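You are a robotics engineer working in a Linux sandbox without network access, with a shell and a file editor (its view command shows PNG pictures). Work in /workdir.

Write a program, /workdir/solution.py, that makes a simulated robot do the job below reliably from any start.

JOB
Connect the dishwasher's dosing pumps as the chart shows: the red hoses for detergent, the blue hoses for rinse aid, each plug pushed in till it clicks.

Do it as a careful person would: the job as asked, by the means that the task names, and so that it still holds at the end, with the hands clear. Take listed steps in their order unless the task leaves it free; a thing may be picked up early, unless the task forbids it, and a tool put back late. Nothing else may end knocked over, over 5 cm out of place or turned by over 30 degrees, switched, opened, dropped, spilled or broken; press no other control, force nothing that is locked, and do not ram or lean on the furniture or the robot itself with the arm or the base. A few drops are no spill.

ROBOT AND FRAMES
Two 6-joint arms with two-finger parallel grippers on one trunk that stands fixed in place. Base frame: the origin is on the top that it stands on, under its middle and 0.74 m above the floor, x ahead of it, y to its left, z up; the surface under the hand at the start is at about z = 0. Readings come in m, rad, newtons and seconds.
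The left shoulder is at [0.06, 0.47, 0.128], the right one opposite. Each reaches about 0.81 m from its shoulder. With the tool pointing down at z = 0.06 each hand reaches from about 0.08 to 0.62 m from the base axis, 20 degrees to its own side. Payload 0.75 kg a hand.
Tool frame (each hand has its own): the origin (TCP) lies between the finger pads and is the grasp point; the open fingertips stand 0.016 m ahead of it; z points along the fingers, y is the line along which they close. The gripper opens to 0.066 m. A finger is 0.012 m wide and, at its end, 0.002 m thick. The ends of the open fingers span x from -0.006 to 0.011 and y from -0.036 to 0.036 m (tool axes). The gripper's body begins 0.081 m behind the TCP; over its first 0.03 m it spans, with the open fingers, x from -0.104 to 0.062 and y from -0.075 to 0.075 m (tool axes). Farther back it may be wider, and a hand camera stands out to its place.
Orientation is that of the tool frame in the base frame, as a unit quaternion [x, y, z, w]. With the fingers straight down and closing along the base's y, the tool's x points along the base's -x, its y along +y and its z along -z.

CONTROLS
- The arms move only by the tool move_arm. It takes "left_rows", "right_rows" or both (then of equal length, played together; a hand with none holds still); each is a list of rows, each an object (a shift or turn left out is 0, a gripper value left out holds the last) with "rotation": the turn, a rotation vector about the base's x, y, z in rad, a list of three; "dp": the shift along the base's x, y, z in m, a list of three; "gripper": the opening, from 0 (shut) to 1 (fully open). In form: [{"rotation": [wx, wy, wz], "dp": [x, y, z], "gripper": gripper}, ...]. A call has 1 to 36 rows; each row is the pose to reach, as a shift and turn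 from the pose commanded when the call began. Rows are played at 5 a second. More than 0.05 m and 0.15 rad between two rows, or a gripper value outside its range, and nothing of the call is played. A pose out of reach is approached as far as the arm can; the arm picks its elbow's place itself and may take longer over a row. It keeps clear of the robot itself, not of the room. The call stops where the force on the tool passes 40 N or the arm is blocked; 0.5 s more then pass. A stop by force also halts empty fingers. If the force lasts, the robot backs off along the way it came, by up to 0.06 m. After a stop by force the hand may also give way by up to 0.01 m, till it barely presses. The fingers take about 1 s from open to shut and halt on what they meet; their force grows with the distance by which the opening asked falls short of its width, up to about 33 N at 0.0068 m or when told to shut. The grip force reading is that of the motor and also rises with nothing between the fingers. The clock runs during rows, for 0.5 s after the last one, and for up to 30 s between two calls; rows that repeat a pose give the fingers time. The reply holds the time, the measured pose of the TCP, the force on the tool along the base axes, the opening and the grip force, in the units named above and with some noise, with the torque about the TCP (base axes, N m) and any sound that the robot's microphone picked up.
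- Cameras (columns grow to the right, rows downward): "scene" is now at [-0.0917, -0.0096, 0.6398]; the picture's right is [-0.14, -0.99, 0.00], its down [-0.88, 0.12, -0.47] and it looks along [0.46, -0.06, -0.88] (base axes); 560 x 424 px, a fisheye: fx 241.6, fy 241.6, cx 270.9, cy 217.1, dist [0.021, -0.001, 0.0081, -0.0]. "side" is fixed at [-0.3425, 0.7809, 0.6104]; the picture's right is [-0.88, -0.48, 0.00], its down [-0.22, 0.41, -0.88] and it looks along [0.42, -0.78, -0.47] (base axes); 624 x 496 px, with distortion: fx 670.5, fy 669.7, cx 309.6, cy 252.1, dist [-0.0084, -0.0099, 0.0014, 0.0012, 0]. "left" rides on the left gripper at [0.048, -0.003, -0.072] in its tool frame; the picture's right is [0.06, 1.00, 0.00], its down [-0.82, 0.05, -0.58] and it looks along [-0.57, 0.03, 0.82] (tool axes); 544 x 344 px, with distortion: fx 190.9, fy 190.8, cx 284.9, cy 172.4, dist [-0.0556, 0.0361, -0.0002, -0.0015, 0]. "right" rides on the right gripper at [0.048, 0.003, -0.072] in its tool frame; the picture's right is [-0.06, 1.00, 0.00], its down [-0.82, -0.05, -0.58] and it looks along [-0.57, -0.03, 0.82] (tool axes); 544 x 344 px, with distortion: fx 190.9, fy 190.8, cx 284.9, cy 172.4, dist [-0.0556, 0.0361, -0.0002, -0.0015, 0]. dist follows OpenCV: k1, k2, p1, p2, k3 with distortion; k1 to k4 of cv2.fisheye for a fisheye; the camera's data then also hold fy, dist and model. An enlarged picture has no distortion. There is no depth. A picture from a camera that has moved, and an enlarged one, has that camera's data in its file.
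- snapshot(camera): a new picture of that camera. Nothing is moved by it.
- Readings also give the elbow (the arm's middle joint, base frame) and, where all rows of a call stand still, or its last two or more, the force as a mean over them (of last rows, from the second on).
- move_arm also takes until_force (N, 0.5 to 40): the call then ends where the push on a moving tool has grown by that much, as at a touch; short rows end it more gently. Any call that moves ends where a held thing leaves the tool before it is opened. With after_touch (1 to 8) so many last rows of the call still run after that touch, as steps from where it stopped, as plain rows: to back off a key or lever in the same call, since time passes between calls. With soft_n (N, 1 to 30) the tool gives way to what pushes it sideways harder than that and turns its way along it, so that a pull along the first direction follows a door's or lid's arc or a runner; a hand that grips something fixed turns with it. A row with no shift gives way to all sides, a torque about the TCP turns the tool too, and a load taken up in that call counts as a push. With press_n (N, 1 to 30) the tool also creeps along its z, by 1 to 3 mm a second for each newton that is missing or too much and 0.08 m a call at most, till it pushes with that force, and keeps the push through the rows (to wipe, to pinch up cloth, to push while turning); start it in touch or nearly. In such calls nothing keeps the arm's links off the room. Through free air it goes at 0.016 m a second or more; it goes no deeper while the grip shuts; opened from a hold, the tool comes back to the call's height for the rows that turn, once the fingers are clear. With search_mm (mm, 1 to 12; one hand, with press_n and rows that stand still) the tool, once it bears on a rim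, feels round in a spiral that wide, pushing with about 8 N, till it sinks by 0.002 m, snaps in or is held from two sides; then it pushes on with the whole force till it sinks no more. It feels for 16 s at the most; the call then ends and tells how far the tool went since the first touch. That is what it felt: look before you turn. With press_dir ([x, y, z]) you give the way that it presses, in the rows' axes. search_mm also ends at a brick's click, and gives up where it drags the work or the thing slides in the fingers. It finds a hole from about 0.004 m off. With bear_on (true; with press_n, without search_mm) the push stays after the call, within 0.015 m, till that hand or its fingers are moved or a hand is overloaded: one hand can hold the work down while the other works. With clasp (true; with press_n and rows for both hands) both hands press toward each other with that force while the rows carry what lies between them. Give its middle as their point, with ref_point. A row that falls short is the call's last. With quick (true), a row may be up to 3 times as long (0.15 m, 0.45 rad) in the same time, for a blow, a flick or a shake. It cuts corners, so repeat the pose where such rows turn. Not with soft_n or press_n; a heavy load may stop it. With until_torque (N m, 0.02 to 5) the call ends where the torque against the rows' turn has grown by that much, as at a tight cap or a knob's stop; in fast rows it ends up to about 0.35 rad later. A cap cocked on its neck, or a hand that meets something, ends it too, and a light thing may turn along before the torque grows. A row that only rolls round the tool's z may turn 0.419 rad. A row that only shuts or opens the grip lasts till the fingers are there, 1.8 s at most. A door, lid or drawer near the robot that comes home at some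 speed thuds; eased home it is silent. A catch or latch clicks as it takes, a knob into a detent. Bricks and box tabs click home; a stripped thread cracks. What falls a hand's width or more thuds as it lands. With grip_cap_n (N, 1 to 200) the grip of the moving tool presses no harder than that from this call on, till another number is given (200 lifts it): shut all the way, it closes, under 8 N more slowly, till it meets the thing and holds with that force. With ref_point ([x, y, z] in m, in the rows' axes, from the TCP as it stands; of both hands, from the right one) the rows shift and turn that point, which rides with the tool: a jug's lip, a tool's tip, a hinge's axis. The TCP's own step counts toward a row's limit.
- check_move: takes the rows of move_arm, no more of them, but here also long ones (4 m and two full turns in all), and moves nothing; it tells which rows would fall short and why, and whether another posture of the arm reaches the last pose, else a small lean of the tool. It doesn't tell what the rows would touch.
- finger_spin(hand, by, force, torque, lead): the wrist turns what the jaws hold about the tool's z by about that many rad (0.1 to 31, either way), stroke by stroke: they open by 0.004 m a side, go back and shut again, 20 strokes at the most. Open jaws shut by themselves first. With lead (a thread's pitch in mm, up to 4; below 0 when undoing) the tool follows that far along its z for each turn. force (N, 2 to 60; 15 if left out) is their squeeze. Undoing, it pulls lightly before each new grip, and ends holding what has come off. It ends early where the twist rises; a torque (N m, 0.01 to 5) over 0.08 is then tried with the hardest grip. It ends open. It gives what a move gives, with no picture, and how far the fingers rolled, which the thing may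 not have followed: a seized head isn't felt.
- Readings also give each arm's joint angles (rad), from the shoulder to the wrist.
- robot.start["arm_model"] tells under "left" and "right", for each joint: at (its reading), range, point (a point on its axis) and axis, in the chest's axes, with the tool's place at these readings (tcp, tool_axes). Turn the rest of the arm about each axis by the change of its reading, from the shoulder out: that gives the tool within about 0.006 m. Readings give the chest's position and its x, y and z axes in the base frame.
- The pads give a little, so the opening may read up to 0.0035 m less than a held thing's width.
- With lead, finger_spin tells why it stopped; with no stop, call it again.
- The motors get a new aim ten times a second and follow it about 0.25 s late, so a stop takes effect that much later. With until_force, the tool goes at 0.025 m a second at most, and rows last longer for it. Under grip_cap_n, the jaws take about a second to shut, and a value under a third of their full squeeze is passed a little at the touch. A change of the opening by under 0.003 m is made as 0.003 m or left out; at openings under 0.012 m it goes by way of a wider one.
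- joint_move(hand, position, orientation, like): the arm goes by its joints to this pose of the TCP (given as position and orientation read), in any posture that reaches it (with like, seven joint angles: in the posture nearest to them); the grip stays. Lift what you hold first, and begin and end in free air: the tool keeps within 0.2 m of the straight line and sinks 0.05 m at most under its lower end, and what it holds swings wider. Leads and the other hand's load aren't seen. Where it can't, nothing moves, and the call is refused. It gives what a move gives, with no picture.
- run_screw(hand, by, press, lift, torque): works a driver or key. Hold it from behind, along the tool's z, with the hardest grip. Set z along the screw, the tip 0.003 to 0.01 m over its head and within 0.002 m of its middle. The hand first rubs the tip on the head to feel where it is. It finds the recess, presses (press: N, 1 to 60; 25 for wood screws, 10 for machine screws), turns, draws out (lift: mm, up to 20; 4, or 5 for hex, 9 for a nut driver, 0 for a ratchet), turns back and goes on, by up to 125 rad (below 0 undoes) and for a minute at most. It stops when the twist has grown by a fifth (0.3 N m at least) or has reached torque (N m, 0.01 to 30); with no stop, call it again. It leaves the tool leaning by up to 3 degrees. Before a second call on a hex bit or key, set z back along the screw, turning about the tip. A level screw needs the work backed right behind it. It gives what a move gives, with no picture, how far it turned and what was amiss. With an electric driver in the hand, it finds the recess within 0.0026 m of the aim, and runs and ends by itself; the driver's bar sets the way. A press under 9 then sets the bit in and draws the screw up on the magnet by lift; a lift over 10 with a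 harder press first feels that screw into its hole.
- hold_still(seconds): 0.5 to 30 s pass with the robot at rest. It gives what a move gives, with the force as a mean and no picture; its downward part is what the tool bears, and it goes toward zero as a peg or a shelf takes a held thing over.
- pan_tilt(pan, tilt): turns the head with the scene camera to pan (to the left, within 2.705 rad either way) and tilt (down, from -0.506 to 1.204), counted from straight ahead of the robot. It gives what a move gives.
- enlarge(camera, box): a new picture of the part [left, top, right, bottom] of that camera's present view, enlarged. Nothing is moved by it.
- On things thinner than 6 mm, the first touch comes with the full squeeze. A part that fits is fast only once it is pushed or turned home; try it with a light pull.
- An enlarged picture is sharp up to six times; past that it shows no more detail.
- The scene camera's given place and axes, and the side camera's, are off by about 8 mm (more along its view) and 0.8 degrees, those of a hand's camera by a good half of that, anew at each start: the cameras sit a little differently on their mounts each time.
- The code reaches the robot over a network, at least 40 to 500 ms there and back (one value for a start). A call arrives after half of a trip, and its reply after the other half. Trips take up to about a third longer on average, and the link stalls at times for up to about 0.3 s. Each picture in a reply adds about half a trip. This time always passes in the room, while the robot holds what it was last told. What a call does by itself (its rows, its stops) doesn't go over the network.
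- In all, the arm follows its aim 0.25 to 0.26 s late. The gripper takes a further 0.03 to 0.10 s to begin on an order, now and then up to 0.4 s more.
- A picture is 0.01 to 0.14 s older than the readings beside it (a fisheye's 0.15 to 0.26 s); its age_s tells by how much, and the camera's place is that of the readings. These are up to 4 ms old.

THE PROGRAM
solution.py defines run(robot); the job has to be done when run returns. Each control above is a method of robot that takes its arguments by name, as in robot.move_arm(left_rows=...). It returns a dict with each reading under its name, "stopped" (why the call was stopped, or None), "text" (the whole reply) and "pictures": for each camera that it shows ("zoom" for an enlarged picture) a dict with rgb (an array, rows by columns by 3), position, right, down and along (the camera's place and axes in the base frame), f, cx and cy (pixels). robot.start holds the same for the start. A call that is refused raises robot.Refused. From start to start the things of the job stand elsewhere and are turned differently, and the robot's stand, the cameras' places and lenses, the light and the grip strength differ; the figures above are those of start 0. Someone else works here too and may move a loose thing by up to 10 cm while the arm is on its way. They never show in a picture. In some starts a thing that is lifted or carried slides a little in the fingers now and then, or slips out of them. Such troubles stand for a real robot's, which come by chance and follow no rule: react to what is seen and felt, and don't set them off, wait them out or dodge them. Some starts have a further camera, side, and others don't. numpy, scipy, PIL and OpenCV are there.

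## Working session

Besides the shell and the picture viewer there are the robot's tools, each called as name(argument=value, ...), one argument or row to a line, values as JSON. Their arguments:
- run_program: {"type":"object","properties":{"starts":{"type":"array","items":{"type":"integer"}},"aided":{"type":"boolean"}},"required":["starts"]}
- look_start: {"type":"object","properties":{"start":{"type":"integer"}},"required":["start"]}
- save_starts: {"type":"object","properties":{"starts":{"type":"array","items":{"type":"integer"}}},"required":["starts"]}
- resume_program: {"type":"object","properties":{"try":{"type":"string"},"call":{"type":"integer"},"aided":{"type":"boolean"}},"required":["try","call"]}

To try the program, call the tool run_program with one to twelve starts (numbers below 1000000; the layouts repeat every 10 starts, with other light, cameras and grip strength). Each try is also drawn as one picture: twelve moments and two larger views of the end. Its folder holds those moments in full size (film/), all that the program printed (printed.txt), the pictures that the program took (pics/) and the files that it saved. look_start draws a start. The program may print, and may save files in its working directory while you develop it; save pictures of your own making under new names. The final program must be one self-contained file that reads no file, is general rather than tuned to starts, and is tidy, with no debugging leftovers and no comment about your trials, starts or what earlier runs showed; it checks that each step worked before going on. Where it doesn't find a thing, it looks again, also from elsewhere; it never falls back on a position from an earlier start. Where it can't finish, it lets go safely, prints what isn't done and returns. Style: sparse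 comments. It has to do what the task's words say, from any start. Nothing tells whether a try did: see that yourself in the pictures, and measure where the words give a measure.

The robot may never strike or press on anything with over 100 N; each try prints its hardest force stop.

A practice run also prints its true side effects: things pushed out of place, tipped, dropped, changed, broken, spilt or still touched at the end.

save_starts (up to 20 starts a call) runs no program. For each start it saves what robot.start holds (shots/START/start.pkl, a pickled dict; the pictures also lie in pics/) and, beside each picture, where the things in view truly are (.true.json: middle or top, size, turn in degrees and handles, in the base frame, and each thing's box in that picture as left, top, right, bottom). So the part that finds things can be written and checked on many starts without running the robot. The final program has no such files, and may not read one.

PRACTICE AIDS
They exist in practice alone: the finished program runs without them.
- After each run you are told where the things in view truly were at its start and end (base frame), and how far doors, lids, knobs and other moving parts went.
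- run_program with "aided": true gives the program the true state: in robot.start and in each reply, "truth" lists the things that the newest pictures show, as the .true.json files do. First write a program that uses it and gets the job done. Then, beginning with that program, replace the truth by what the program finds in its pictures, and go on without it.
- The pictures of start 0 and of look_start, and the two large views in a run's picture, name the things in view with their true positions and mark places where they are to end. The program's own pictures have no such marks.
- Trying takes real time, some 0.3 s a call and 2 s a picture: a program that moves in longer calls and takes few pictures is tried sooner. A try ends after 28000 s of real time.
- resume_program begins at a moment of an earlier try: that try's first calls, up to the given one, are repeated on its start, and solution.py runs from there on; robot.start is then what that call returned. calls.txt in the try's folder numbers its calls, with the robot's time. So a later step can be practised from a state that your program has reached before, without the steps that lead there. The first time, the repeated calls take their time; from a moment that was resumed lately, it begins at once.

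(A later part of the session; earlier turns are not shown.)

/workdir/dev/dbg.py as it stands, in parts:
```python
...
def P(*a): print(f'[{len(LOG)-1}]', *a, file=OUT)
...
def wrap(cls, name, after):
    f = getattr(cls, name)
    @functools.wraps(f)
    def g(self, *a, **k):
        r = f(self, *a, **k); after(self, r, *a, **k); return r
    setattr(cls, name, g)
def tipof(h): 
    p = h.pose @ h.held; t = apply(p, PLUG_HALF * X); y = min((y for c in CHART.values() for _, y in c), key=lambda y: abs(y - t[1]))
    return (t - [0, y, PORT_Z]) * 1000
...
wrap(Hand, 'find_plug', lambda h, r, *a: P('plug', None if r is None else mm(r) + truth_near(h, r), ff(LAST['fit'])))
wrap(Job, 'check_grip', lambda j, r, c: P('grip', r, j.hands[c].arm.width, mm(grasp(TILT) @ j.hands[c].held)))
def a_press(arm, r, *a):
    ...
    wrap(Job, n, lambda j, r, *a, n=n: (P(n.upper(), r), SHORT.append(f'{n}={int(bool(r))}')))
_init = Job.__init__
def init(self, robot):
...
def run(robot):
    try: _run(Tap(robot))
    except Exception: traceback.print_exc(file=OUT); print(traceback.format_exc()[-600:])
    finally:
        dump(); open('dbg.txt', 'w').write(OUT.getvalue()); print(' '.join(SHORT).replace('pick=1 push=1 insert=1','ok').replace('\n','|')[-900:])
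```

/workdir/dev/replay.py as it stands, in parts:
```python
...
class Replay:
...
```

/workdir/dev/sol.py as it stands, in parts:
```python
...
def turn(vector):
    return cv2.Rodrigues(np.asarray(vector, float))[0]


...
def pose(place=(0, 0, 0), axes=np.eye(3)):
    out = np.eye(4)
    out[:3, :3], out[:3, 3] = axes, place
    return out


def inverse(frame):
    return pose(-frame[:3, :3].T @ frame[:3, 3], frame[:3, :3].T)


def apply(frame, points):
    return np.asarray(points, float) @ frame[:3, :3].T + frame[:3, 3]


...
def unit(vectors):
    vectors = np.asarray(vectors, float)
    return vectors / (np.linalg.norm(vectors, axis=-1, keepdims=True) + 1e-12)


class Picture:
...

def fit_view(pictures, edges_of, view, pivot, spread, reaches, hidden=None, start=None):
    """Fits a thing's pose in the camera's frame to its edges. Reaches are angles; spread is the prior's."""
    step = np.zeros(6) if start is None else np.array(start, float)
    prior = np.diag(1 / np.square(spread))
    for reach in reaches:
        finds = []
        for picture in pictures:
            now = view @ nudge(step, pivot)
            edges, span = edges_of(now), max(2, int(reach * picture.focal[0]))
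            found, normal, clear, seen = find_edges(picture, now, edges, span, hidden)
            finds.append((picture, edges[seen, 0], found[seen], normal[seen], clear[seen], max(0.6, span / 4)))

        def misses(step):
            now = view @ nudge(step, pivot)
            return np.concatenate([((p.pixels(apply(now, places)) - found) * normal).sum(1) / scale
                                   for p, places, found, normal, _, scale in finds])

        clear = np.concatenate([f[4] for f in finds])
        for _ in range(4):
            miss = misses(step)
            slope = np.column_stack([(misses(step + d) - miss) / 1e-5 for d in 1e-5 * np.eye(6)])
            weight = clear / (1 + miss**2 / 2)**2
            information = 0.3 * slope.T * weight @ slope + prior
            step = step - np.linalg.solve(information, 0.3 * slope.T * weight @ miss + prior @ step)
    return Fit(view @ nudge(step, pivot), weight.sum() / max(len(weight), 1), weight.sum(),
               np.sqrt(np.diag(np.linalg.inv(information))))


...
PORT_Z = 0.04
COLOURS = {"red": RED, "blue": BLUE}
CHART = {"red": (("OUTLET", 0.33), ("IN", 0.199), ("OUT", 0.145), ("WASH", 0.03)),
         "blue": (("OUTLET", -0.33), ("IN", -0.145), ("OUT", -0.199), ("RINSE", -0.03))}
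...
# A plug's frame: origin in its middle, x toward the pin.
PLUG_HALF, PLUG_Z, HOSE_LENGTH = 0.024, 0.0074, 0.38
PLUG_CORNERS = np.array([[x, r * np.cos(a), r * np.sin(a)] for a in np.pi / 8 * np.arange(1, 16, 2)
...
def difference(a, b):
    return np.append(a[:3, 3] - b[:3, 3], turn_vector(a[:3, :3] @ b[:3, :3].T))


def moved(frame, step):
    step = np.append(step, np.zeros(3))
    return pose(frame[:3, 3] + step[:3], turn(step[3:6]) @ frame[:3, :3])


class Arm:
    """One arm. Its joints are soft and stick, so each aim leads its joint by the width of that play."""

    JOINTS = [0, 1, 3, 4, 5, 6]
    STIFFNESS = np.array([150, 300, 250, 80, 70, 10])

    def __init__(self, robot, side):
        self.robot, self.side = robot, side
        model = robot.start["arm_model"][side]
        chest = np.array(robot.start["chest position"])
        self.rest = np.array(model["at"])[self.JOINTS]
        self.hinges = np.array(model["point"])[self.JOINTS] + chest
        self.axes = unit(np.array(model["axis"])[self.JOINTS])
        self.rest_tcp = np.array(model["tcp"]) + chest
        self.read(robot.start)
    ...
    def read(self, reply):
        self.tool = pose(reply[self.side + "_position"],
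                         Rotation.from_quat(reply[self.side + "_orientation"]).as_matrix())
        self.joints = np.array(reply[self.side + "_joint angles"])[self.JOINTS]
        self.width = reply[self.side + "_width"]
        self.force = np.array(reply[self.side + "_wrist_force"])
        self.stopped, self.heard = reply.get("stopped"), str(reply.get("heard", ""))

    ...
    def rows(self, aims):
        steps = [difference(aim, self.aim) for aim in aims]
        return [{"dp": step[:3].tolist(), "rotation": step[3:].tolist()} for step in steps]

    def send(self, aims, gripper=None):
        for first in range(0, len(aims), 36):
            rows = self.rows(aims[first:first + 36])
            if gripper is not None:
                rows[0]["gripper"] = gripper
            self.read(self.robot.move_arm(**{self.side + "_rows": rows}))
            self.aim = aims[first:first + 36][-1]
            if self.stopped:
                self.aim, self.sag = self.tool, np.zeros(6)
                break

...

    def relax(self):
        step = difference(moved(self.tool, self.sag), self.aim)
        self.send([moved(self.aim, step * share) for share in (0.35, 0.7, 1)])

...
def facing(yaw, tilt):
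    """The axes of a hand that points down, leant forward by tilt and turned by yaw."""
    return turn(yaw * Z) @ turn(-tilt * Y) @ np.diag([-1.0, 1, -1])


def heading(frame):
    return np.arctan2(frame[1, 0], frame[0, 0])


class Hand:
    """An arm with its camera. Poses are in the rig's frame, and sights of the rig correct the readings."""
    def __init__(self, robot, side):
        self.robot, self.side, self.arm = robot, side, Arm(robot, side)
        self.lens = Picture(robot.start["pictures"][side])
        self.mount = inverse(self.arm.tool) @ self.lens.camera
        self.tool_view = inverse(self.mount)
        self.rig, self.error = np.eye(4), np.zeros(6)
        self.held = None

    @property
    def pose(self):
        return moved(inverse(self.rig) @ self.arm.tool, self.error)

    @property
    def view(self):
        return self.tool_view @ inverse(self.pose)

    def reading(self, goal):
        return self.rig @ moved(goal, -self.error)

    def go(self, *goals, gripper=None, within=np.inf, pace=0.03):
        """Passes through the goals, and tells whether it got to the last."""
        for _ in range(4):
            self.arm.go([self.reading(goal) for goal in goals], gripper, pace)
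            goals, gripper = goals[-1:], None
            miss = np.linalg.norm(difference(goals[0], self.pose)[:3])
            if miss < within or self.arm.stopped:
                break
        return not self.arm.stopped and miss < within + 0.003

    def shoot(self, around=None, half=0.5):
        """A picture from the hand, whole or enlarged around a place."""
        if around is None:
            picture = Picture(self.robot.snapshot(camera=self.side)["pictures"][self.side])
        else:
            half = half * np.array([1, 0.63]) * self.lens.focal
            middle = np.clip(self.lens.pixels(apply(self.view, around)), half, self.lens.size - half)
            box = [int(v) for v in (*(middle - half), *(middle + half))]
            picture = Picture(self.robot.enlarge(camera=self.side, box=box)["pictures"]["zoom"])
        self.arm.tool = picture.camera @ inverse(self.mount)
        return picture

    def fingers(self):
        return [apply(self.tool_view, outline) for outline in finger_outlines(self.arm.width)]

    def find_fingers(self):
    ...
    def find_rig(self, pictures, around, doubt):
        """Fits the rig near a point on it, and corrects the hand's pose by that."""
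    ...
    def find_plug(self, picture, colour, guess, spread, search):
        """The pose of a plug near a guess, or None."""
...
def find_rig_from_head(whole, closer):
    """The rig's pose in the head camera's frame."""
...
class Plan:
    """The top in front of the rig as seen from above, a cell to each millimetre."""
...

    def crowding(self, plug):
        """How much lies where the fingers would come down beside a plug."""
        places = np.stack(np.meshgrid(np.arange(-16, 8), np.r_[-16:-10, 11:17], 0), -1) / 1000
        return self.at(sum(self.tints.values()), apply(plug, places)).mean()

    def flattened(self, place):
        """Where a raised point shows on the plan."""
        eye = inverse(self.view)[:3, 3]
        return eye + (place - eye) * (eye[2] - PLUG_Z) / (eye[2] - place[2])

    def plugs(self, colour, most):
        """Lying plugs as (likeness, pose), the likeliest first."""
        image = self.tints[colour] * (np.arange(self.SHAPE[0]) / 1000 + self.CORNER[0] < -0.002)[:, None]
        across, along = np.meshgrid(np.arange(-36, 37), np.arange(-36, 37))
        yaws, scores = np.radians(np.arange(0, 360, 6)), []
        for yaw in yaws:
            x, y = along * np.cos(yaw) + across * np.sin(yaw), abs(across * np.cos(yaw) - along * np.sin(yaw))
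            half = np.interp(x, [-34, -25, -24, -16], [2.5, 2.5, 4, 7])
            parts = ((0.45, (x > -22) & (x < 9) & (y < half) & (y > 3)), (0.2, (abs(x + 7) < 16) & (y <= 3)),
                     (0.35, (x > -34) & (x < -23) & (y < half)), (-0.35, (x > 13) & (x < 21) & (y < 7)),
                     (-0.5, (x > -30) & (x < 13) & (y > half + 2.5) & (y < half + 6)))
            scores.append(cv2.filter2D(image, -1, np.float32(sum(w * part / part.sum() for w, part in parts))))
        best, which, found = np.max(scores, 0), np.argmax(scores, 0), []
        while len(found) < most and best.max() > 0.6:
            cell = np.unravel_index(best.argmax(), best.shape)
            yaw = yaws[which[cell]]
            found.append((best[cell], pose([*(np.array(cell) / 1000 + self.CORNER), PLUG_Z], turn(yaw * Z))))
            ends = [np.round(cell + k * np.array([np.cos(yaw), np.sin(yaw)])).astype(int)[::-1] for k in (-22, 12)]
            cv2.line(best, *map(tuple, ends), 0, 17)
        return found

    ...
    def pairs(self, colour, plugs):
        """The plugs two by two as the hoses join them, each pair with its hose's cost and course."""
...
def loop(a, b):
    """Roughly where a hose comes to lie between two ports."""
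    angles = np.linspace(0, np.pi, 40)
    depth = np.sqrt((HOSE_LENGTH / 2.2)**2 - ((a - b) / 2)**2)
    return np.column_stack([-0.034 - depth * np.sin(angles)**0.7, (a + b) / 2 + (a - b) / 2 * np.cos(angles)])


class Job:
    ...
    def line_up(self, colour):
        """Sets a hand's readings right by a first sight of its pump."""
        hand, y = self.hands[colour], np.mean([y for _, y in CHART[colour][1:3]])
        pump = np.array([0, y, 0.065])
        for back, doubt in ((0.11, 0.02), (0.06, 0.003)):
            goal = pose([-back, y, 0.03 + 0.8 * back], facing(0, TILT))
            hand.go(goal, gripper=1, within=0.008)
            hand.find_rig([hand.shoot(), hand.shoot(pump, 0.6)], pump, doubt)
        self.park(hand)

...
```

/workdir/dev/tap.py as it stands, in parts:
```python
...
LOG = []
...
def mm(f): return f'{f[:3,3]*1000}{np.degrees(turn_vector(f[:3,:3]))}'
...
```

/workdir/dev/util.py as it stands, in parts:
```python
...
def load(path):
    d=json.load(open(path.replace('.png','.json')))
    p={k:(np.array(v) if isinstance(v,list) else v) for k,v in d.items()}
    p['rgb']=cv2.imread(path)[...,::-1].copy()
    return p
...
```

```bash
cd /workdir && python3 - <<'E'
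p='/workdir/src/c_arm.py'; s=open(p).read()
a=s.index('    def go('); b=s.index('    def relax(')
s=s[:a]+'''    def reaches(self, goals):
        return "short" not in self.robot.check_move(**{self.side + "_rows": self.rows(goals)})["text"]

    def go(self, goals, gripper=None, pace=0.03):
        place, joints, aims = self.tool, self.joints, []
        for goal in goals:
            whole = difference(goal, place)
            count = int(max(np.linalg.norm(whole[:3]) / pace, np.linalg.norm(whole[3:]) / 0.1)) + 1
            for _ in range(count):
                change = np.linalg.lstsq(self.jacobian(joints), whole / count, rcond=0.005)[0]
                place, joints = moved(place, whole / count), joints + change
                way = np.sign(change) * (abs(change) > 0.0008)
                aims.append(moved(place, self.sag + self.jacobian(joints) @ (way * self.play(place))))
        before = self.joints
        self.send(aims + aims[-1:], gripper)
        if not self.stopped:
            jacobian, play = self.jacobian(self.joints), self.play(self.tool)
            lead, sag = np.linalg.solve(jacobian, np.column_stack([difference(self.aim, self.tool), self.sag])).T
            went = (abs(self.joints - before) > 0.001) & (way != 0)
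            sag = jacobian @ np.where(went, lead - way * play, np.clip(sag, lead - play, lead + play))
            self.sag = np.clip(sag, -self.MOST_SAG, self.MOST_SAG)

    def press(self, goal, force, point):
        """A short step, with the lead that each joint needs for a force at a point on top."""
        jacobian = self.jacobian(self.joints)
        change = np.linalg.lstsq(jacobian, difference(goal, self.tool), rcond=0.005)[0]
        wrench = np.append(force, np.cross(point - self.tool[:3, 3], force))
        lead = np.clip(change / 0.001, -1, 1) * self.play(goal) + jacobian.T @ wrench / self.STIFFNESS
        step = difference(moved(goal, self.sag + jacobian @ lead), self.aim)
        self.send([moved(self.aim, step * share) for share in (0.5, 1, 1)])

'''+s[b:]
s=s.replace('''70, 10])
''','''70, 10])
    MOST_SAG = np.array([0.012, 0.012, 0.015, 0.04, 0.04, 0.04])
''')
s=s.replace('''            rows = self.rows(aims[first:first + 36])
''','''            rows = self.rows(aims[first:first + 36])
''')
open(p,'w').write(s)

p='/workdir/src/d_hand.py'; s=open(p).read()
s=s.replace('''    def go(self, *goals, gripper''','''    def reaches(self, *goals):
        """Whether the arm can pass through the goals, with some room to spare at the last."""
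        goals = [self.reading(goal) for goal in goals]
        spare = 0.005 * unit((self.arm.hinges[0] - goals[-1][:3, 3]) * [1, 1, 0]) - 0.004 * Z
        return self.arm.reaches(goals + [moved(goals[-1], spare)])

    def go(self, *goals, gripper''')
s=s.replace('''    def reading(self''','''    @property
    def plug(self):
        return self.pose @ self.held

    @property
    def depth(self):
        """How far the held plug's tip lies beyond the ports' faces."""
        return apply(self.plug, PLUG_HALF * X)[0]

    def reading(self''')
s=s.replace('''    def shoot(self''','''    def press(self, goal, force):
        self.arm.press(self.reading(goal), force * self.rig[:3, 0], apply(self.arm.tool @ self.held, 0.02 * X))

    def shoot(self''')
open(p,'w').write(s)

p='/workdir/src/e_scene.py'; s=open(p).read()
a=s.index('    def crowding('); b=s.index('    def flattened(')
s=s[:a]+'''    def cover(self, frame, along, across):
        """The share that hoses cover of two strips beside a frame's x axis, given in millimetres."""
        across = np.arange(*across)
        places = np.stack(np.meshgrid(np.arange(*along), np.r_[-across, across], 0), -1) / 1000
        return self.at(sum(self.tints.values()), apply(frame, places)).mean()

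    def crowding(self, frame):
        """How much lies where the fingers would come down."""
        return self.cover(frame, (-16, 6), (11, 18))

    def clearance(self, without):
        """Each cell's distance from the nearest hose, leaving out what lies along a course."""
        free = np.uint8(sum(self.tints.values()) < 0.5)
        cv2.polylines(free, [np.int32(1000 * (without - self.CORNER)[:, ::-1])], False, 1, 22)
        return cv2.distanceTransform(free, cv2.DIST_L2, 3) / 1000

'''+s[b:]
s=s.replace('''    def plugs(self''','''    def shows(self, colour, plug):
        places = [self.flattened(apply(plug, x * X)) for x in np.linspace(-0.035, -0.018, 8)]
        return self.at(self.tints[colour], places).mean() > 0.6

    def plugs(self''')
open(p,'w').write(s)
E
cat > src/f_job.py <<'E'


TILTS = np.radians([35, 31, 42])
GAP = 0.38
ENTERED, SEATED = 0.004, 0.014
SIGHT_BIAS = np.array([0.001, 0, 0.0007])
HEAD_BOXES = ([85, 110, 290, 335], [250, 110, 455, 335])
Task = namedtuple("Task", "cost colour plug course port")


def grasp(tilt, below=0.0058):
    """The hand's pose in the frame of what it takes, its fingertips so far below the middle."""
    axes = facing(0, tilt)
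    return pose(np.array([-0.008, 0, -below]) - axes @ [0.0087, 0, 0.0154], axes)


def seated(y):
    return pose([SEATED - PLUG_HALF, y, PORT_Z])


def links(colour):
    ports = [y for _, y in CHART[colour]]
    return ports[:2], ports[2:]


def loop(a, b):
    """Roughly where a hose comes to lie between two ports."""
    angles = np.linspace(0, np.pi, 40)
    depth = np.sqrt((HOSE_LENGTH / 2.2)**2 - ((a - b) / 2)**2)
    return np.column_stack([-0.034 - depth * np.sin(angles)**0.7, (a + b) / 2 + (a - b) / 2 * np.cos(angles)])


def nearness(places, place, width):
    return np.exp(-((np.reshape(places, (-1, 2)) - place)**2).sum(1).min(initial=1) / width**2)


class Job:
    def __init__(self, robot):
        self.robot = robot
        self.hands = {"red": Hand(robot, "left"), "blue": Hand(robot, "right")}
        self.done = set()
        self.snags = []

    def park(self, hand):
        home = pose([0.2, hand.arm.hinges[0, 1], 0.3], facing(0, 0.3))
        over = moved(hand.pose, max(0, 0.14 - hand.pose[2, 3]) * np.array([-0.2, 0, 1]))
        hand.go(over, inverse(hand.rig) @ home)

    def head_pictures(self):
        return [Picture(self.robot.enlarge(camera="scene", box=box)["pictures"]["zoom"]) for box in HEAD_BOXES]

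    def prepare(self):
        for hand in self.hands.values():
            self.park(hand)
        self.robot.pan_tilt(pan=0, tilt=1.15)
        whole = Picture(self.robot.snapshot(camera="scene")["pictures"]["scene"])
        fit = find_rig_from_head(whole, self.head_pictures())
        self.head_view, rig, along = fit.view, whole.camera @ fit.view, whole.camera[:3, 2]
        rig = pose(rig[:3, 3] - along * rig[2, 3] / along[2], turn(heading(rig) * Z))
        for hand in self.hands.values():
            hand.rig = rig
            hand.find_fingers()

    def line_up(self, colour):
        """Sets a hand's readings right by a first sight of its pump."""
        hand, pump = self.hands[colour], np.array([0, np.mean([y for _, y in CHART[colour][1:3]]), 0.065])

        def sight(back, aside, doubt):
            hand.go(pose([-back, pump[1] + aside, 0.03 + 0.8 * back], facing(0, TILTS[0])), gripper=1, within=0.008)
            return hand.find_rig([hand.shoot(), hand.shoot(pump, 0.6)], pump, doubt)

        found = any(sight(0.11, aside, 0.02) and sight(0.06, 0, 0.003) for aside in (0, 0.02, -0.02))
        self.park(hand)
        return found

    def hoses(self, plan, colour):
        """The unfinished hoses, each as its two ends, its course, and the port that its first end sits in."""
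        begun = [y for link in links(colour) for y in link if self.done & set(link) == {y}]
        count = sum(y not in self.done for _, y in CHART[colour])
        ends = [seated(y) for y in begun] + [plug for _, plug in plan.plugs(colour, count)]
        if len(ends) < 2:
            return []
        return [(ends[i], ends[j], course, begun[i] if i < len(begun) else None)
                for (i, j), (cost, course) in plan.pairs(colour, ends).items() if cost < 80 and j >= len(begun)]

    def tasks(self, plan):
        """What could be done next, the most promising first."""
        hoses = [(colour, *hose) for colour in COLOURS for hose in self.hoses(plan, colour)]
        loops = [loop(*link) for colour in COLOURS for link in links(colour) if set(link) <= self.done]
        tasks = []
        for colour, a, b, course, taken in hoses:
            others = [hose for hose in hoses if hose[3] is not course]
            lying = np.concatenate([np.zeros((0, 2))] + loops + [hose[3] for hose in others])
            shoulder = apply(inverse(self.hands[colour].rig), self.hands[colour].arm.hinges[0])[:2]
            for link in links(colour):
                if taken in link:
                    tasks.append(Task(-3, colour, b, course[::-1], link[1 - link.index(taken)]))
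                if taken is not None or self.done & set(link):
                    continue
                covers = sum(nearness(loop(*link), end[:2, 3], 0.03) for hose in others for end in hose[1:3])
                astray = abs(np.mean(link) - (a[1, 3] + b[1, 3]) / 2)
                for end, mate, way in ((a, b, course), (b, a, course[::-1])):
                    port = max(link) if end[1, 3] > mate[1, 3] else min(link)
                    carry, spread = seated(port)[:2, 3] - end[:2, 3], unit(mate[:2, 3] - end[:2, 3])
                    swung = mate[:2, 3] + 0.4 * carry + 0.045 * spread
                    cramped = np.clip((0.21 - np.linalg.norm(swung - shoulder)) / 0.03, 0, 1)
                    cost = 0.2 * covers + 5 * astray + 0.3 * nearness(lying, swung, 0.03) + 0.3 * cramped
                    tasks.append(Task(cost, colour, end, way, port))
        return sorted(tasks, key=lambda task: task.cost + 2 * plan.crowding(task.plug) + self.snagged(task.plug))

    def snagged(self, plug):
        """How often a plug has given trouble where it lies."""
        return sum(np.linalg.norm(place - plug[:2, 3]) < 0.025 for place in self.snags)

    def hold_for(self, hand, thing, tilts, below=0.0058):
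        holds = (grasp(tilt, below) for tilt in tilts)
        return next((hold for hold in holds if hand.reaches(*self.descent(hand, thing @ hold), thing @ hold)), None)

    def descent(self, hand, goal):
        over = moved(goal, 0.1 * Z)
        return moved(hand.pose, difference(over, hand.pose) / 2), over, moved(goal, 0.03 * Z)

    def step(self, plan, tasks):
        """Connects one plug, or else draws the most promising one to where it can be taken."""
        rival = [task for task in tasks if task.cost < tasks[0].cost + 0.4]
        for task in rival:
            hand, snags = self.hands[task.colour], self.snagged(task.plug)
            clear = snags % 2 == 1 if plan.crowding(task.plug) > 0.12 else snags % 3 < 2
            hold = self.hold_for(hand, task.plug, TILTS) if clear else None
            if hold is not None:
                break
        else:
            task = tasks[0]
            hand = self.hands[task.colour]
        if hold is None:
            self.draw_clear(plan, task)
        elif self.pick(task, hold):
            if plan.cover(task.plug, (-20, 35), (11, 24)) + plan.cover(task.plug, (16, 35), (0, 11)) > 0.05:
                hand.go(moved(hand.pose, apply(task.plug, [-0.035, 0, 0.003]) - task.plug[:3, 3]), pace=0.01)
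            if self.insert(task.colour, task.port):
                self.done.add(task.port)
            elif hand.arm.width > 0.01:
                self.set_down(plan, task)
        if task.port not in self.done:
            self.snags.append(task.plug[:2, 3])
        self.let_go(hand)
        self.park(hand)

    def free_spot(self, plan, task, near, least=0):
        """A place close to near where the plug would lie clear of the hoses and within reach."""
        hand = self.hands[task.colour]
        spots = np.stack(np.meshgrid(np.arange(-0.18, -0.055, 0.01), near[1] + np.arange(-0.15, 0.15, 0.01), 0), -1)
        spots = spots.reshape(-1, 3)
        clearance = plan.clearance(np.vstack([apply(task.plug, 0.012 * X)[:2], task.course[:24]]))
        room = np.min([plan.at(clearance, spots + x * X) for x in (-0.03, -0.01, 0.01, 0.03)], 0)
        placed, away = apply(hand.rig, spots)[:, :2], np.linalg.norm(spots[:, :2] - near, axis=1)
        shortfalls = [0.035 - room, 0.24 - np.linalg.norm(placed - hand.arm.hinges[0, :2], axis=1),
                      0.17 - np.linalg.norm(placed, axis=1), least - away,
                      np.linalg.norm(spots[:, :2] - task.course[-1], axis=1) - 0.7 * HOSE_LENGTH]
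        return spots[np.argmin(away + 5 * np.clip(shortfalls, 0, None).sum(0))]

    def draw_clear(self, plan, task):
        """Takes the hose close behind a plug that can't be taken, and draws the plug to a free spot."""
        hand, course = self.hands[task.colour], task.course
        shift = self.free_spot(plan, task, task.plug[:2, 3], 0.04) - task.plug[:3, 3] * [1, 1, 0]
        for i in range(3, len(course) // 2, 2):
            ahead = unit(course[i - 2] - course[i + 2])
            yaw = np.arctan2(ahead[1], ahead[0])
            part = pose([*course[i], HOSE_RADIUS], turn(((yaw + np.pi / 2) % np.pi - np.pi / 2) * Z))
            hold = self.hold_for(hand, part, (0.6, 0.3), HOSE_RADIUS) if plan.crowding(part) < 0.05 else None
            if hold is not None:
                break
        else:
            return
        grip = part @ hold
        if not (hand.go(*self.descent(hand, grip), gripper=0.45, within=0.004) and hand.go(grip, within=0.002)):
            return
        hand.arm.grip(0)
        if 0.002 < hand.arm.width < 0.01:
            back = 0.03 * np.append(-ahead, 0) * (plan.crowding(task.plug) > 0.05)
            swing = np.clip(-heading(task.plug), -0.6, 0.6) * (i < 12) * Z
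            goal = moved(grip, np.append(shift + task.plug[:3, 3] - part[:3, 3] - turn(swing) @ (task.plug[:3, 3] - part[:3, 3]), swing))
            hand.go(moved(grip, back + 0.008 * Z), moved(goal, 0.015 * Z), moved(goal, 0.002 * Z), pace=0.012)

    def pick(self, task, hold):
        hand, plug = self.hands[task.colour], task.plug
        if not hand.go(*self.descent(hand, plug @ hold), gripper=GAP, within=0.004):
            return False
        for height, search in ((0.006, (0.016, 0.002)), (0, (0.004, 0.002))):
            plug = hand.find_plug(hand.shoot(plug[:3, 3], 0.45), task.colour, plug,
                                  [0.008, 0.008, 0.003, 0.01, 0.015, 0.08], [search, search, 0, 0, 0, (0.15, 0.05)])
            if plug is None or not hand.go(moved(plug @ hold, height * Z), within=0.002 if height else 0.0012):
                return False
        hand.arm.grip(0)
        hand.held = inverse(hand.pose) @ plug
        hand.held[1, 3] = 0
        return self.check_grip(task.colour)

    def check_grip(self, colour):
        """Measures how the plug sits in the fingers."""
        hand = self.hands[colour]
        if not 0.012 < hand.arm.width < 0.0165:
            return False
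        picture = hand.shoot(hand.plug[:3, 3], 0.3)
        for slip in (1, 3):
            search = [(0.004 * slip, 0.001), (0.001, 0.001), (0.002 * slip, 0.001), 0, (0.1 * slip, 0.04), 0]
            spread = [0.002 * slip, 0.0005, 0.001 * slip, 0.01, 0.025 * slip, 0.015]
            plug = hand.find_plug(picture, colour, hand.plug, spread, search)
            if plug is not None:
                hand.held = inverse(hand.pose) @ plug
                return True
        return False

    def insert(self, colour, y):
        hand, port, aside = self.hands[colour], np.array([0, y, PORT_Z]), np.zeros(3)

        def at(depth):
            return pose(port + SIGHT_BIAS + aside + (depth - PLUG_HALF) * X, turn(lean * X)) @ inverse(hand.held)

        def sight(doubt):
            return (self.check_grip(colour) and 0.5 < np.arcsin(hand.held[2, 0]) < 0.9
                    and hand.find_rig([hand.shoot(port + 0.018 * Z, 0.6)], port, doubt))

        start = hand.pose
        for lean in np.sign(y) * np.radians([0, 10, 20, 30, 40]):
            lifted = moved(start, [min(0, at(-0.024)[0, 3] - start[0, 3]), 0, 0.06])
            way = lifted, moved(at(-0.024), 0.03 * Z), at(-0.024)
            if hand.reaches(*way):
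                break
        hand.go(*way, within=0.004, pace=0.02)
        if hand.arm.stopped or not sight(0.004):
            return False
        for attempt in range(8):
            aside = 0.0008 * (attempt > 1) * turn(2.4 * attempt * X) @ Z
            hand.go(at(-0.014), within=0.0015)
            if not sight(0.0015):
                return False
            hand.go(at(-0.003), within=0.0007)
            clicked = self.push(hand, at)
            hand.arm.relax()
            if clicked:
                return True
        return False

    def push(self, hand, at):
        """Pushes along the port's axis, harder while the plug sticks, till it clicks."""
        force = 0
        for _ in range(25):
            before = hand.depth
            hand.press(at(before + 0.0015), force)
            if "snap" in hand.arm.heard:
                hand.press(at(hand.depth), 12)
                return True
            if hand.depth - before < 0.0008:
                force += 4 if hand.depth > ENTERED else 2
            if hand.arm.stopped or force > (28 if hand.depth > ENTERED else 10):
                break
        return False

    def let_go(self, hand):
        hand.arm.grip(max(GAP, hand.arm.width / 0.066))
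        hand.held = None
        hand.go(moved(hand.pose, 0.01 * Z - 0.025 * hand.pose[:3, 2]), pace=0.015)

    def set_down(self, plan, task):
        hand = self.hands[task.colour]
        down = pose(self.free_spot(plan, task, hand.plug[:2, 3]) + (PLUG_Z + 0.003) * Z) @ inverse(hand.held)
        back = moved(hand.pose, min(0, -0.015 - hand.depth) * X)
        hand.go(back, moved(down, 0.05 * Z), moved(down, 0.008 * Z), pace=0.015)
        hand.go(down)

    def work(self):
        self.prepare()
        for colour in COLOURS:
            self.line_up(colour)
        for _ in range(24):
            plan = Plan(self.head_pictures(), self.head_view)
            tasks = self.tasks(plan)
            if not tasks:
                break
            self.step(plan, tasks)


def run(robot):
    Job(robot).work()
E
sed -i 's/^PLUG_HALF, PLUG_Z, HOSE_LENGTH = 0.024, 0.0074, 0.38/PLUG_HALF, PLUG_Z, HOSE_LENGTH, HOSE_RADIUS = 0.024, 0.0074, 0.38, 0.0036/' src/b_models.py
python3 - <<'E'
p='/workdir/dev/dbg.py'; s=open(p).read()
a=s.index("wrap(Job, 'check_grip'"); b=s.index("_init = Job.__init__")
s=s[:a]+'''wrap(Job, 'check_grip', lambda j, r, c: P('grip', r, j.hands[c].arm.width, mm(grasp(TILTS[0]) @ j.hands[c].held), f"{LAST['fit'].share:.2f}"))
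def tr(h):
    try:
        t = apply(h.plug, PLUG_HALF * X); y = min((y for c in CHART.values() for _, y in c), key=lambda y: abs(y - t[1]))
        T = [t for t in h.robot.last['truth'] if 'plug' in t['name']]; x0 = 0.3 if h.rig[0, 3] > 0.275 else 0.25
        t = min(T, key=lambda t: np.linalg.norm(np.array(t['centre']) - [x0 - 0.024, y + 0.02, 0.04]))
        e = (h.plug[:3, 3] - np.array(t['centre']) + [x0, 0.02, 0]) * 1000
        return f"T{(np.array(t['centre']) - [x0 - 0.024, y + 0.02, 0.04]) * 1000} {t['yaw'] + 90:.0f} {t['tilt'] - 90} E{e}"
    except Exception: return ''
wrap(Hand, 'press', lambda h, r, g, f: P('  press', f, tipof(h), tr(h), h.arm.force, h.arm.heard, h.arm.stopped or ''))
wrap(Hand, 'reaches', lambda h, r, *g: P('  reaches', r, mm(g[-1])[:24], '' if r else h.robot.last['text'][22:150]))
CUR = {}
def a_tasks(j, r, plan):
    CUR['im'] = np.ascontiguousarray(plan.rgb.astype('u1')); CUR['n'] = len(LOG) - 1
    P('TASKS', [(round(float(t.cost), 2), round(float(plan.crowding(t.plug)), 2), t.colour[0], str(t.plug[:2, 3] * 1000), t.port) for t in r[:5]])
    cv2.imwrite(f"plan_{CUR['n']:03d}.jpg", CUR['im'][::-1, ::-1, ::-1]); SHORT.append(f"|{CUR['n']}")
def arrow(a, b, colour):
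    px = lambda p: tuple(np.round(1000 * (np.asarray(p)[:2] - Plan.CORNER)[::-1]).astype(np.int32))
    cv2.arrowedLine(CUR['im'], px(a), px(b), colour, 2); cv2.imwrite(f"plan_{CUR['n']:03d}.jpg", CUR['im'][::-1, ::-1, ::-1])
wrap(Job, 'tasks', a_tasks)
wrap(Job, 'free_spot', lambda j, r, plan, t, *a: (arrow(t.plug[:3, 3], r, (255, 255, 0)), P('SPOT', r * 1000)))
wrap(Job, 'pick', lambda j, r, t, h: (arrow(t.plug[:3, 3], [0, t.port], (0, 255, 0)), P('PICK', r, mm(t.plug), t.port), SHORT.append(f'{t.port}' + ('' if r else ' NOPICK'))))
wrap(Job, 'draw_clear', lambda j, r, plan, t: (P('DRAW', mm(t.plug), j.hands[t.colour].arm.width), SHORT.append(f'draw{t.port}')))
wrap(Plan, 'plugs', lambda p, r, c, n: P('plugs', c, [(round(float(a), 2), str(q[:2, 3] * 1000), round(np.degrees(heading(q)))) for a, q in r]))
wrap(Plan, 'trace', lambda p, r, *a: P('trace', [round(float(c)) for c, _ in r]))
wrap(Job, 'push', lambda j, r, h, at: (P('PUSH', r), SHORT.append('+' if r else 'j' if h.depth > ENTERED else 'm')))
wrap(Job, 'insert', lambda j, r, *a: (P('INSERT', r), SHORT.append('' if r else ' NOINS')))
'''+s[b:]
s=s.replace("print(' '.join(SHORT).replace('pick=1 push=1 insert=1','ok').replace('\\n','|')[-900:])","print(''.join(x if x[:1] != '|' else x + ':' for x in SHORT)[-900:])")
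open(p,'w').write(s)
E
python3 build.py dbg && cat > dev/l2.py <<'E'
import sys,time,glob; sys.path.insert(0,'dev')
import sol; from sol import *; from replay import Replay; from util import load
np.set_printoptions(precision=1,suppress=True,linewidth=200)
j=Job(Replay('runs/015_start0'))
for d in sorted(glob.glob('runs/014_start*')):
    whole=Picture(load(sorted(glob.glob(d+'/pics/*_scene.png'))[-1])); ps=[Picture(load(f)) for f in sorted(glob.glob(d+'/pics/*_zoom.png'))[:2]]
    fit=find_rig_from_head(whole,ps); plan=Plan(ps,fit.view)
    for h in j.hands.values(): h.rig=pose([0.25 if d[-1]=='6' else 0.3,0.02,0])
    t=time.time(); T=j.tasks(plan)
    print(d[-2:],round(time.time()-t,1),' '.join(f"{t.colour[0]}{int(t.plug[1,3]*1000)}>{t.port}:{t.cost:.2f}/{plan.crowding(t.plug):.2f}" for t in T[:8]))
E
python3 dev/l2.py
```

```text
20 5.4 r324>0.33:0.14/0.00 r79>0.03:0.25/0.00 r255>0.199:0.33/0.00 r150>0.145:0.46/0.00 b-380>-0.33:0.55/0.00 b-315>-0.145:0.61/0.00 b50>-0.03:0.64/0.00 b-22>-0.199:0.64/0.00
21 5.3 r134>0.145:0.05/0.00 r62>0.03:0.05/0.00 b-49>-0.03:0.17/0.00 b-112>-0.199:0.17/0.00 r332>0.33:0.17/0.00 b-267>-0.145:0.38/0.00 b-338>-0.33:0.38/0.00 r264>0.199:0.47/0.00
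22 5.2 b-68>-0.03:0.07/0.00 b-139>-0.199:0.07/0.00 r262>0.33:0.19/0.00 r16>0.03:0.19/0.00 r83>0.145:0.19/0.00 b-238>-0.145:0.36/0.00 b-308>-0.33:0.37/0.00 r191>0.199:0.49/0.00
23 5.2 r74>0.03:0.11/0.00 r143>0.145:0.11/0.00 b-210>-0.199:0.32/0.00 b-147>-0.03:0.32/0.00 r258>0.33:0.40/0.00 b-210>-0.33:0.45/0.00 b-147>-0.145:0.45/0.00 b-276>-0.145:0.54/0.00
24 5.6 b-66>-0.03:0.16/0.00 b-137>-0.199:0.16/0.00 r187>0.199:0.22/0.00 r255>0.33:0.22/0.00 r-13>0.03:0.35/0.00 r47>0.145:0.40/0.00 b-272>-0.145:0.54/0.00 b-344>-0.33:0.54/0.00
25 5.2 r186>0.199:0.22/0.00 r255>0.33:0.22/0.00 r13>0.03:0.22/0.00 r84>0.145:0.24/0.00 b-35>-0.03:0.25/0.00 b-103>-0.199:0.26/0.00 b-261>-0.145:0.20/0.08 b-282>-0.33:0.20/0.25
28 5.4 b-159>-0.199:0.05/0.00 b-88>-0.03:0.05/0.00 r315>0.33:0.12/0.00 r153>0.145:0.15/0.00 r81>0.03:0.15/0.00 r252>0.199:0.28/0.00 b-293>-0.145:0.64/0.00 b-363>-0.33:0.64/0.00
29 5.2 b-211>-0.145:0.06/0.00 b-283>-0.33:0.06/0.00 r120>0.03:0.34/0.00 r188>0.145:0.34/0.00 b-98>-0.199:0.39/0.00 b-29>-0.03:0.39/0.00 r120>0.199:0.55/0.00 r188>0.33:0.55/0.00
36 5.2 b-70>-0.03:0.08/0.00 b-129>-0.199:0.08/0.00 r145>0.145:0.12/0.00 r75>0.03:0.12/0.00 r316>0.33:0.12/0.00 r258>0.199:0.42/0.00 b-369>-0.33:0.62/0.00 b-129>-0.33:0.79/0.00
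37 5.3 r29>0.03:0.12/0.00 r98>0.145:0.12/0.00 b-191>-0.199:0.22/0.00 b-124>-0.03:0.22/0.00 r360>0.33:0.32/0.00 b-261>-0.145:0.44/0.00 b-332>-0.33:0.45/0.00 b-191>-0.33:0.57/0.00
```

run_program(
  starts=[0,5,6,9],
  aided=true,
)

```text
start 0: the program ran to its end; ended at 708 s after 550 calls; force stops 8, the hardest at 48 N; side effects: none; picture: runs/020_start0/film.png
truly, at the start (base frame, m): red hose middle [0.1, 0.283, 0.004]; red hose plug middle [0.201, 0.345, 0.007], turned -76.0 degrees; red hose plug middle [0.219, 0.275, 0.007], turned -76.0 degrees; red hose middle [0.081, 0.16, 0.004]; red hose plug middle [0.199, 0.17, 0.007], turned -103.0 degrees; red hose plug middle [0.183, 0.1, 0.007], turned -103.0 degrees; blue hose middle [0.122, -0.278, 0.004]; blue hose plug middle [0.24, -0.293, 0.007], turned -115.0 degrees; blue hose plug middle [0.209, -0.359, 0.007], turned -115.0 degrees; blue hose middle [0.134, 0.043, 0.004]; blue hose plug middle [0.25, 0.07, 0.007], turned -94.0 degrees; blue hose plug middle [0.244, -0.001, 0.007], turned -94.0 degrees
truly, at the end (base frame, m): red hose middle [0.163, 0.235, 0.013]; red hose plug middle [0.249, 0.316, 0.008], turned -67.0 degrees; red hose plug middle [0.29, 0.219, 0.04], turned -90.0 degrees; red hose middle [0.179, 0.107, 0.022]; red hose plug middle [0.29, 0.165, 0.04], turned -90.0 degrees; red hose plug middle [0.29, 0.05, 0.04], turned -90.0 degrees; blue hose middle [0.162, -0.179, 0.013]; blue hose plug middle [0.29, -0.125, 0.04], turned -90.0 degrees; blue hose plug middle [0.228, -0.309, 0.007], turned -136.0 degrees; blue hose middle [0.182, -0.094, 0.026]; blue hose plug middle [0.29, -0.01, 0.04], turned -90.0 degrees; blue hose plug middle [0.29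, -0.179, 0.04], turned -90.0 degrees
|26:0.03+|69:0.145+|108:0.199+|149:draw0.33|161:draw0.33|173:draw0.33|182:draw0.33|194:-0.145+|238:-0.33 NOINS|259:-0.33 NOINS|278:draw-0.33|291:draw-0.33|306:-0.33 NOINS|324:-0.33 NOINS|346:-0.33 NOINS|368:-0.199+|408:-0.03+|449:draw0.33|461:draw0.33|476:draw0.33|488:draw0.33|501:0.33 NOINS|520:0.33 NOINS|540:draw0.33

start 5: the program ran to its end; ended at 727 s after 552 calls; force stops 0; side effects: none; picture: runs/020_start5/film.png
truly, at the start (base frame, m): red hose middle [0.128, 0.206, 0.004]; red hose plug middle [0.225, 0.274, 0.007], turned -73.0 degrees; red hose plug middle [0.247, 0.205, 0.007], turned -73.0 degrees; red hose middle [0.143, 0.081, 0.004]; red hose plug middle [0.26, 0.105, 0.007], turned -96.0 degrees; red hose plug middle [0.252, 0.033, 0.007], turned -96.0 degrees; blue hose middle [0.053, -0.204, 0.006]; blue hose plug middle [0.158, -0.24, 0.01], turned 84.0 degrees; blue hose plug middle [0.143, -0.26, 0.01], turned 42.0 degrees; blue hose middle [0.141, -0.073, 0.004]; blue hose plug middle [0.249, -0.016, 0.007], turned -77.0 degrees; blue hose plug middle [0.254, -0.084, 0.007], turned -76.0 degrees
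truly, at the end (base frame, m): red hose middle [0.163, 0.235, 0.014]; red hose plug middle [0.246, 0.321, 0.008], turned -65.0 degrees; red hose plug middle [0.29, 0.219, 0.04], turned -90.0 degrees; red hose middle [0.179, 0.106, 0.022]; red hose plug middle [0.29, 0.165, 0.04], turned -89.0 degrees; red hose plug middle [0.29, 0.05, 0.04], turned -90.0 degrees; blue hose middle [0.155, -0.135, 0.032]; blue hose plug middle [0.29, -0.125, 0.04], turned 89.0 degrees; blue hose plug middle [0.199, -0.232, 0.008], turned -142.0 degrees; blue hose middle [0.183, -0.092, 0.021]; blue hose plug middle [0.29, -0.01, 0.04], turned -90.0 degrees; blue hose plug middle [0.29, -0.179, 0.04], turned -91.0 degrees
|26:0.199+|65:0.33 NOINS|87:0.33 NOINS|106:draw0.33|116:draw0.33|126:draw0.33|136:0.33 NOINS|156:0.33 NOINS|176:0.03+|220:0.145+|260:-0.03+|301:-0.199+|342:0.33 NOINS|361:0.33 NOINS|379:draw-0.145|389:-0.145+|430:draw0.33|440:0.33 NOINS|458:0.33 NOINS|477:draw0.33|489:0.33 NOINS|507:0.33 NOINS|525:draw0.33|535:0.33 NOINS

start 6: the program ran to its end; ended at 976 s after 619 calls; force stops 5, the hardest at 51 N; side effects: none; picture: runs/020_start6/film.png
truly, at the start (base frame, m): red hose middle [0.009, 0.241, 0.004]; red hose plug middle [0.081, 0.336, 0.007], turned -55.0 degrees; red hose plug middle [0.123, 0.277, 0.007], turned -54.0 degrees; red hose middle [0.044, 0.098, 0.004]; red hose plug middle [0.143, 0.164, 0.007], turned -74.0 degrees; red hose plug middle [0.163, 0.094, 0.007], turned -74.0 degrees; blue hose middle [0.04, -0.304, 0.004]; blue hose plug middle [0.156, -0.276, 0.007], turned -94.0 degrees; blue hose plug middle [0.151, -0.348, 0.007], turned -94.0 degrees; blue hose middle [0.062, -0.146, 0.004]; blue hose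 plug middle [0.134, -0.051, 0.007], turned -55.0 degrees; blue hose plug middle [0.175, -0.11, 0.007], turned -55.0 degrees
truly, at the end (base frame, m): red hose middle [0.117, 0.236, 0.013]; red hose plug middle [0.215, 0.298, 0.008], turned -77.0 degrees; red hose plug middle [0.24, 0.219, 0.04], turned -90.0 degrees; red hose middle [0.129, 0.107, 0.022]; red hose plug middle [0.24, 0.165, 0.04], turned -90.0 degrees; red hose plug middle [0.24, 0.05, 0.04], turned -90.0 degrees; blue hose middle [0.112, -0.155, 0.014]; blue hose plug middle [0.24, -0.125, 0.04], turned -90.0 degrees; blue hose plug middle [0.191, -0.255, 0.008], turned -121.0 degrees; blue hose middle [0.133, -0.094, 0.022]; blue hose plug middle [0.24, -0.01, 0.04], turned -90.0 degrees; blue hose plug middle [0.24, -0.179, 0.04], turned -91.0 degrees
|26:-0.03+|66:-0.199+|105:0.03+|148:0.145+|190:0.33 NOINS|208:0.199j+|267:0.33 NOINS|289:0.33 NOINS|309:draw0.33|320:draw0.33|332:-0.145+|375:-0.33 NOINS|398:-0.33 NOINS|422:-0.33 NOINS|446:0.33 NOINS|465:draw-0.33|478:-0.33 NOINS|500:-0.33 NOINS|523:draw-0.33|533:-0.33 NOINS|554:-0.33 NOINS|575:draw0.33|585:0.33 NOINS|608:0.33 NOPICK

start 9: the program ran to its end; ended at 691 s after 494 calls; force stops 13, the hardest at 57 N; side effects: none; picture: runs/020_start9/film.png
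truly, at the start (base frame, m): red hose middle [-0.023, 0.198, 0.004]; red hose plug middle [0.067, 0.284, 0.007], turned -62.0 degrees; red hose plug middle [0.095, 0.202, 0.008], turned -66.0 degrees; red hose middle [0.117, 0.205, 0.004]; red hose plug middle [0.236, 0.208, 0.007], turned -106.0 degrees; red hose plug middle [0.216, 0.139, 0.007], turned -106.0 degrees; blue hose middle [0.075, -0.23, 0.004]; blue hose plug middle [0.187, -0.19, 0.007], turned -88.0 degrees; blue hose plug middle [0.189, -0.262, 0.007], turned -88.0 degrees; blue hose middle [0.135, -0.072, 0.004]; blue hose plug middle [0.236, -0.009, 0.007], turned -76.0 degrees; blue hose plug middle [0.254, -0.079, 0.007], turned -76.0 degrees
truly, at the end (base frame, m): red hose middle [0.163, 0.234, 0.013]; red hose plug middle [0.249, 0.315, 0.008], turned -67.0 degrees; red hose plug middle [0.29, 0.219, 0.04], turned -90.0 degrees; red hose middle [0.179, 0.109, 0.022]; red hose plug middle [0.29, 0.165, 0.04], turned -90.0 degrees; red hose plug middle [0.29, 0.051, 0.04], turned -92.0 degrees; blue hose middle [0.075, -0.23, 0.004]; blue hose plug middle [0.187, -0.188, 0.007], turned -87.0 degrees; blue hose plug middle [0.189, -0.262, 0.007], turned -88.0 degrees; blue hose middle [0.131, -0.047, 0.004]; blue hose plug middle [0.239, -0.009, 0.007], turned -90.0 degrees; blue hose plug middle [0.25, -0.072, 0.007], turned -85.0 degrees
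|26:-0.145 NOPICK|41:-0.33 NOPICK|52:0.03+|95:0.145+|135:-0.03 NOINS|161:-0.199 NOPICK|178:0.33 NOINS|196:0.199j+|258:0.33 NOINS|277:0.33 NOINS|296:draw0.33|307:0.33 NOINS|326:0.33 NOINS|346:-0.145 NOPICK|358:-0.33 NOPICK|370:-0.03 NOINS|401:-0.199 NOPICK|415:draw0.33|425:draw0.33|435:0.33 NOINS|453:draw-0.145|462:-0.145 NOPICK|476:-0.145 NOPICK|488:draw-0.33
```

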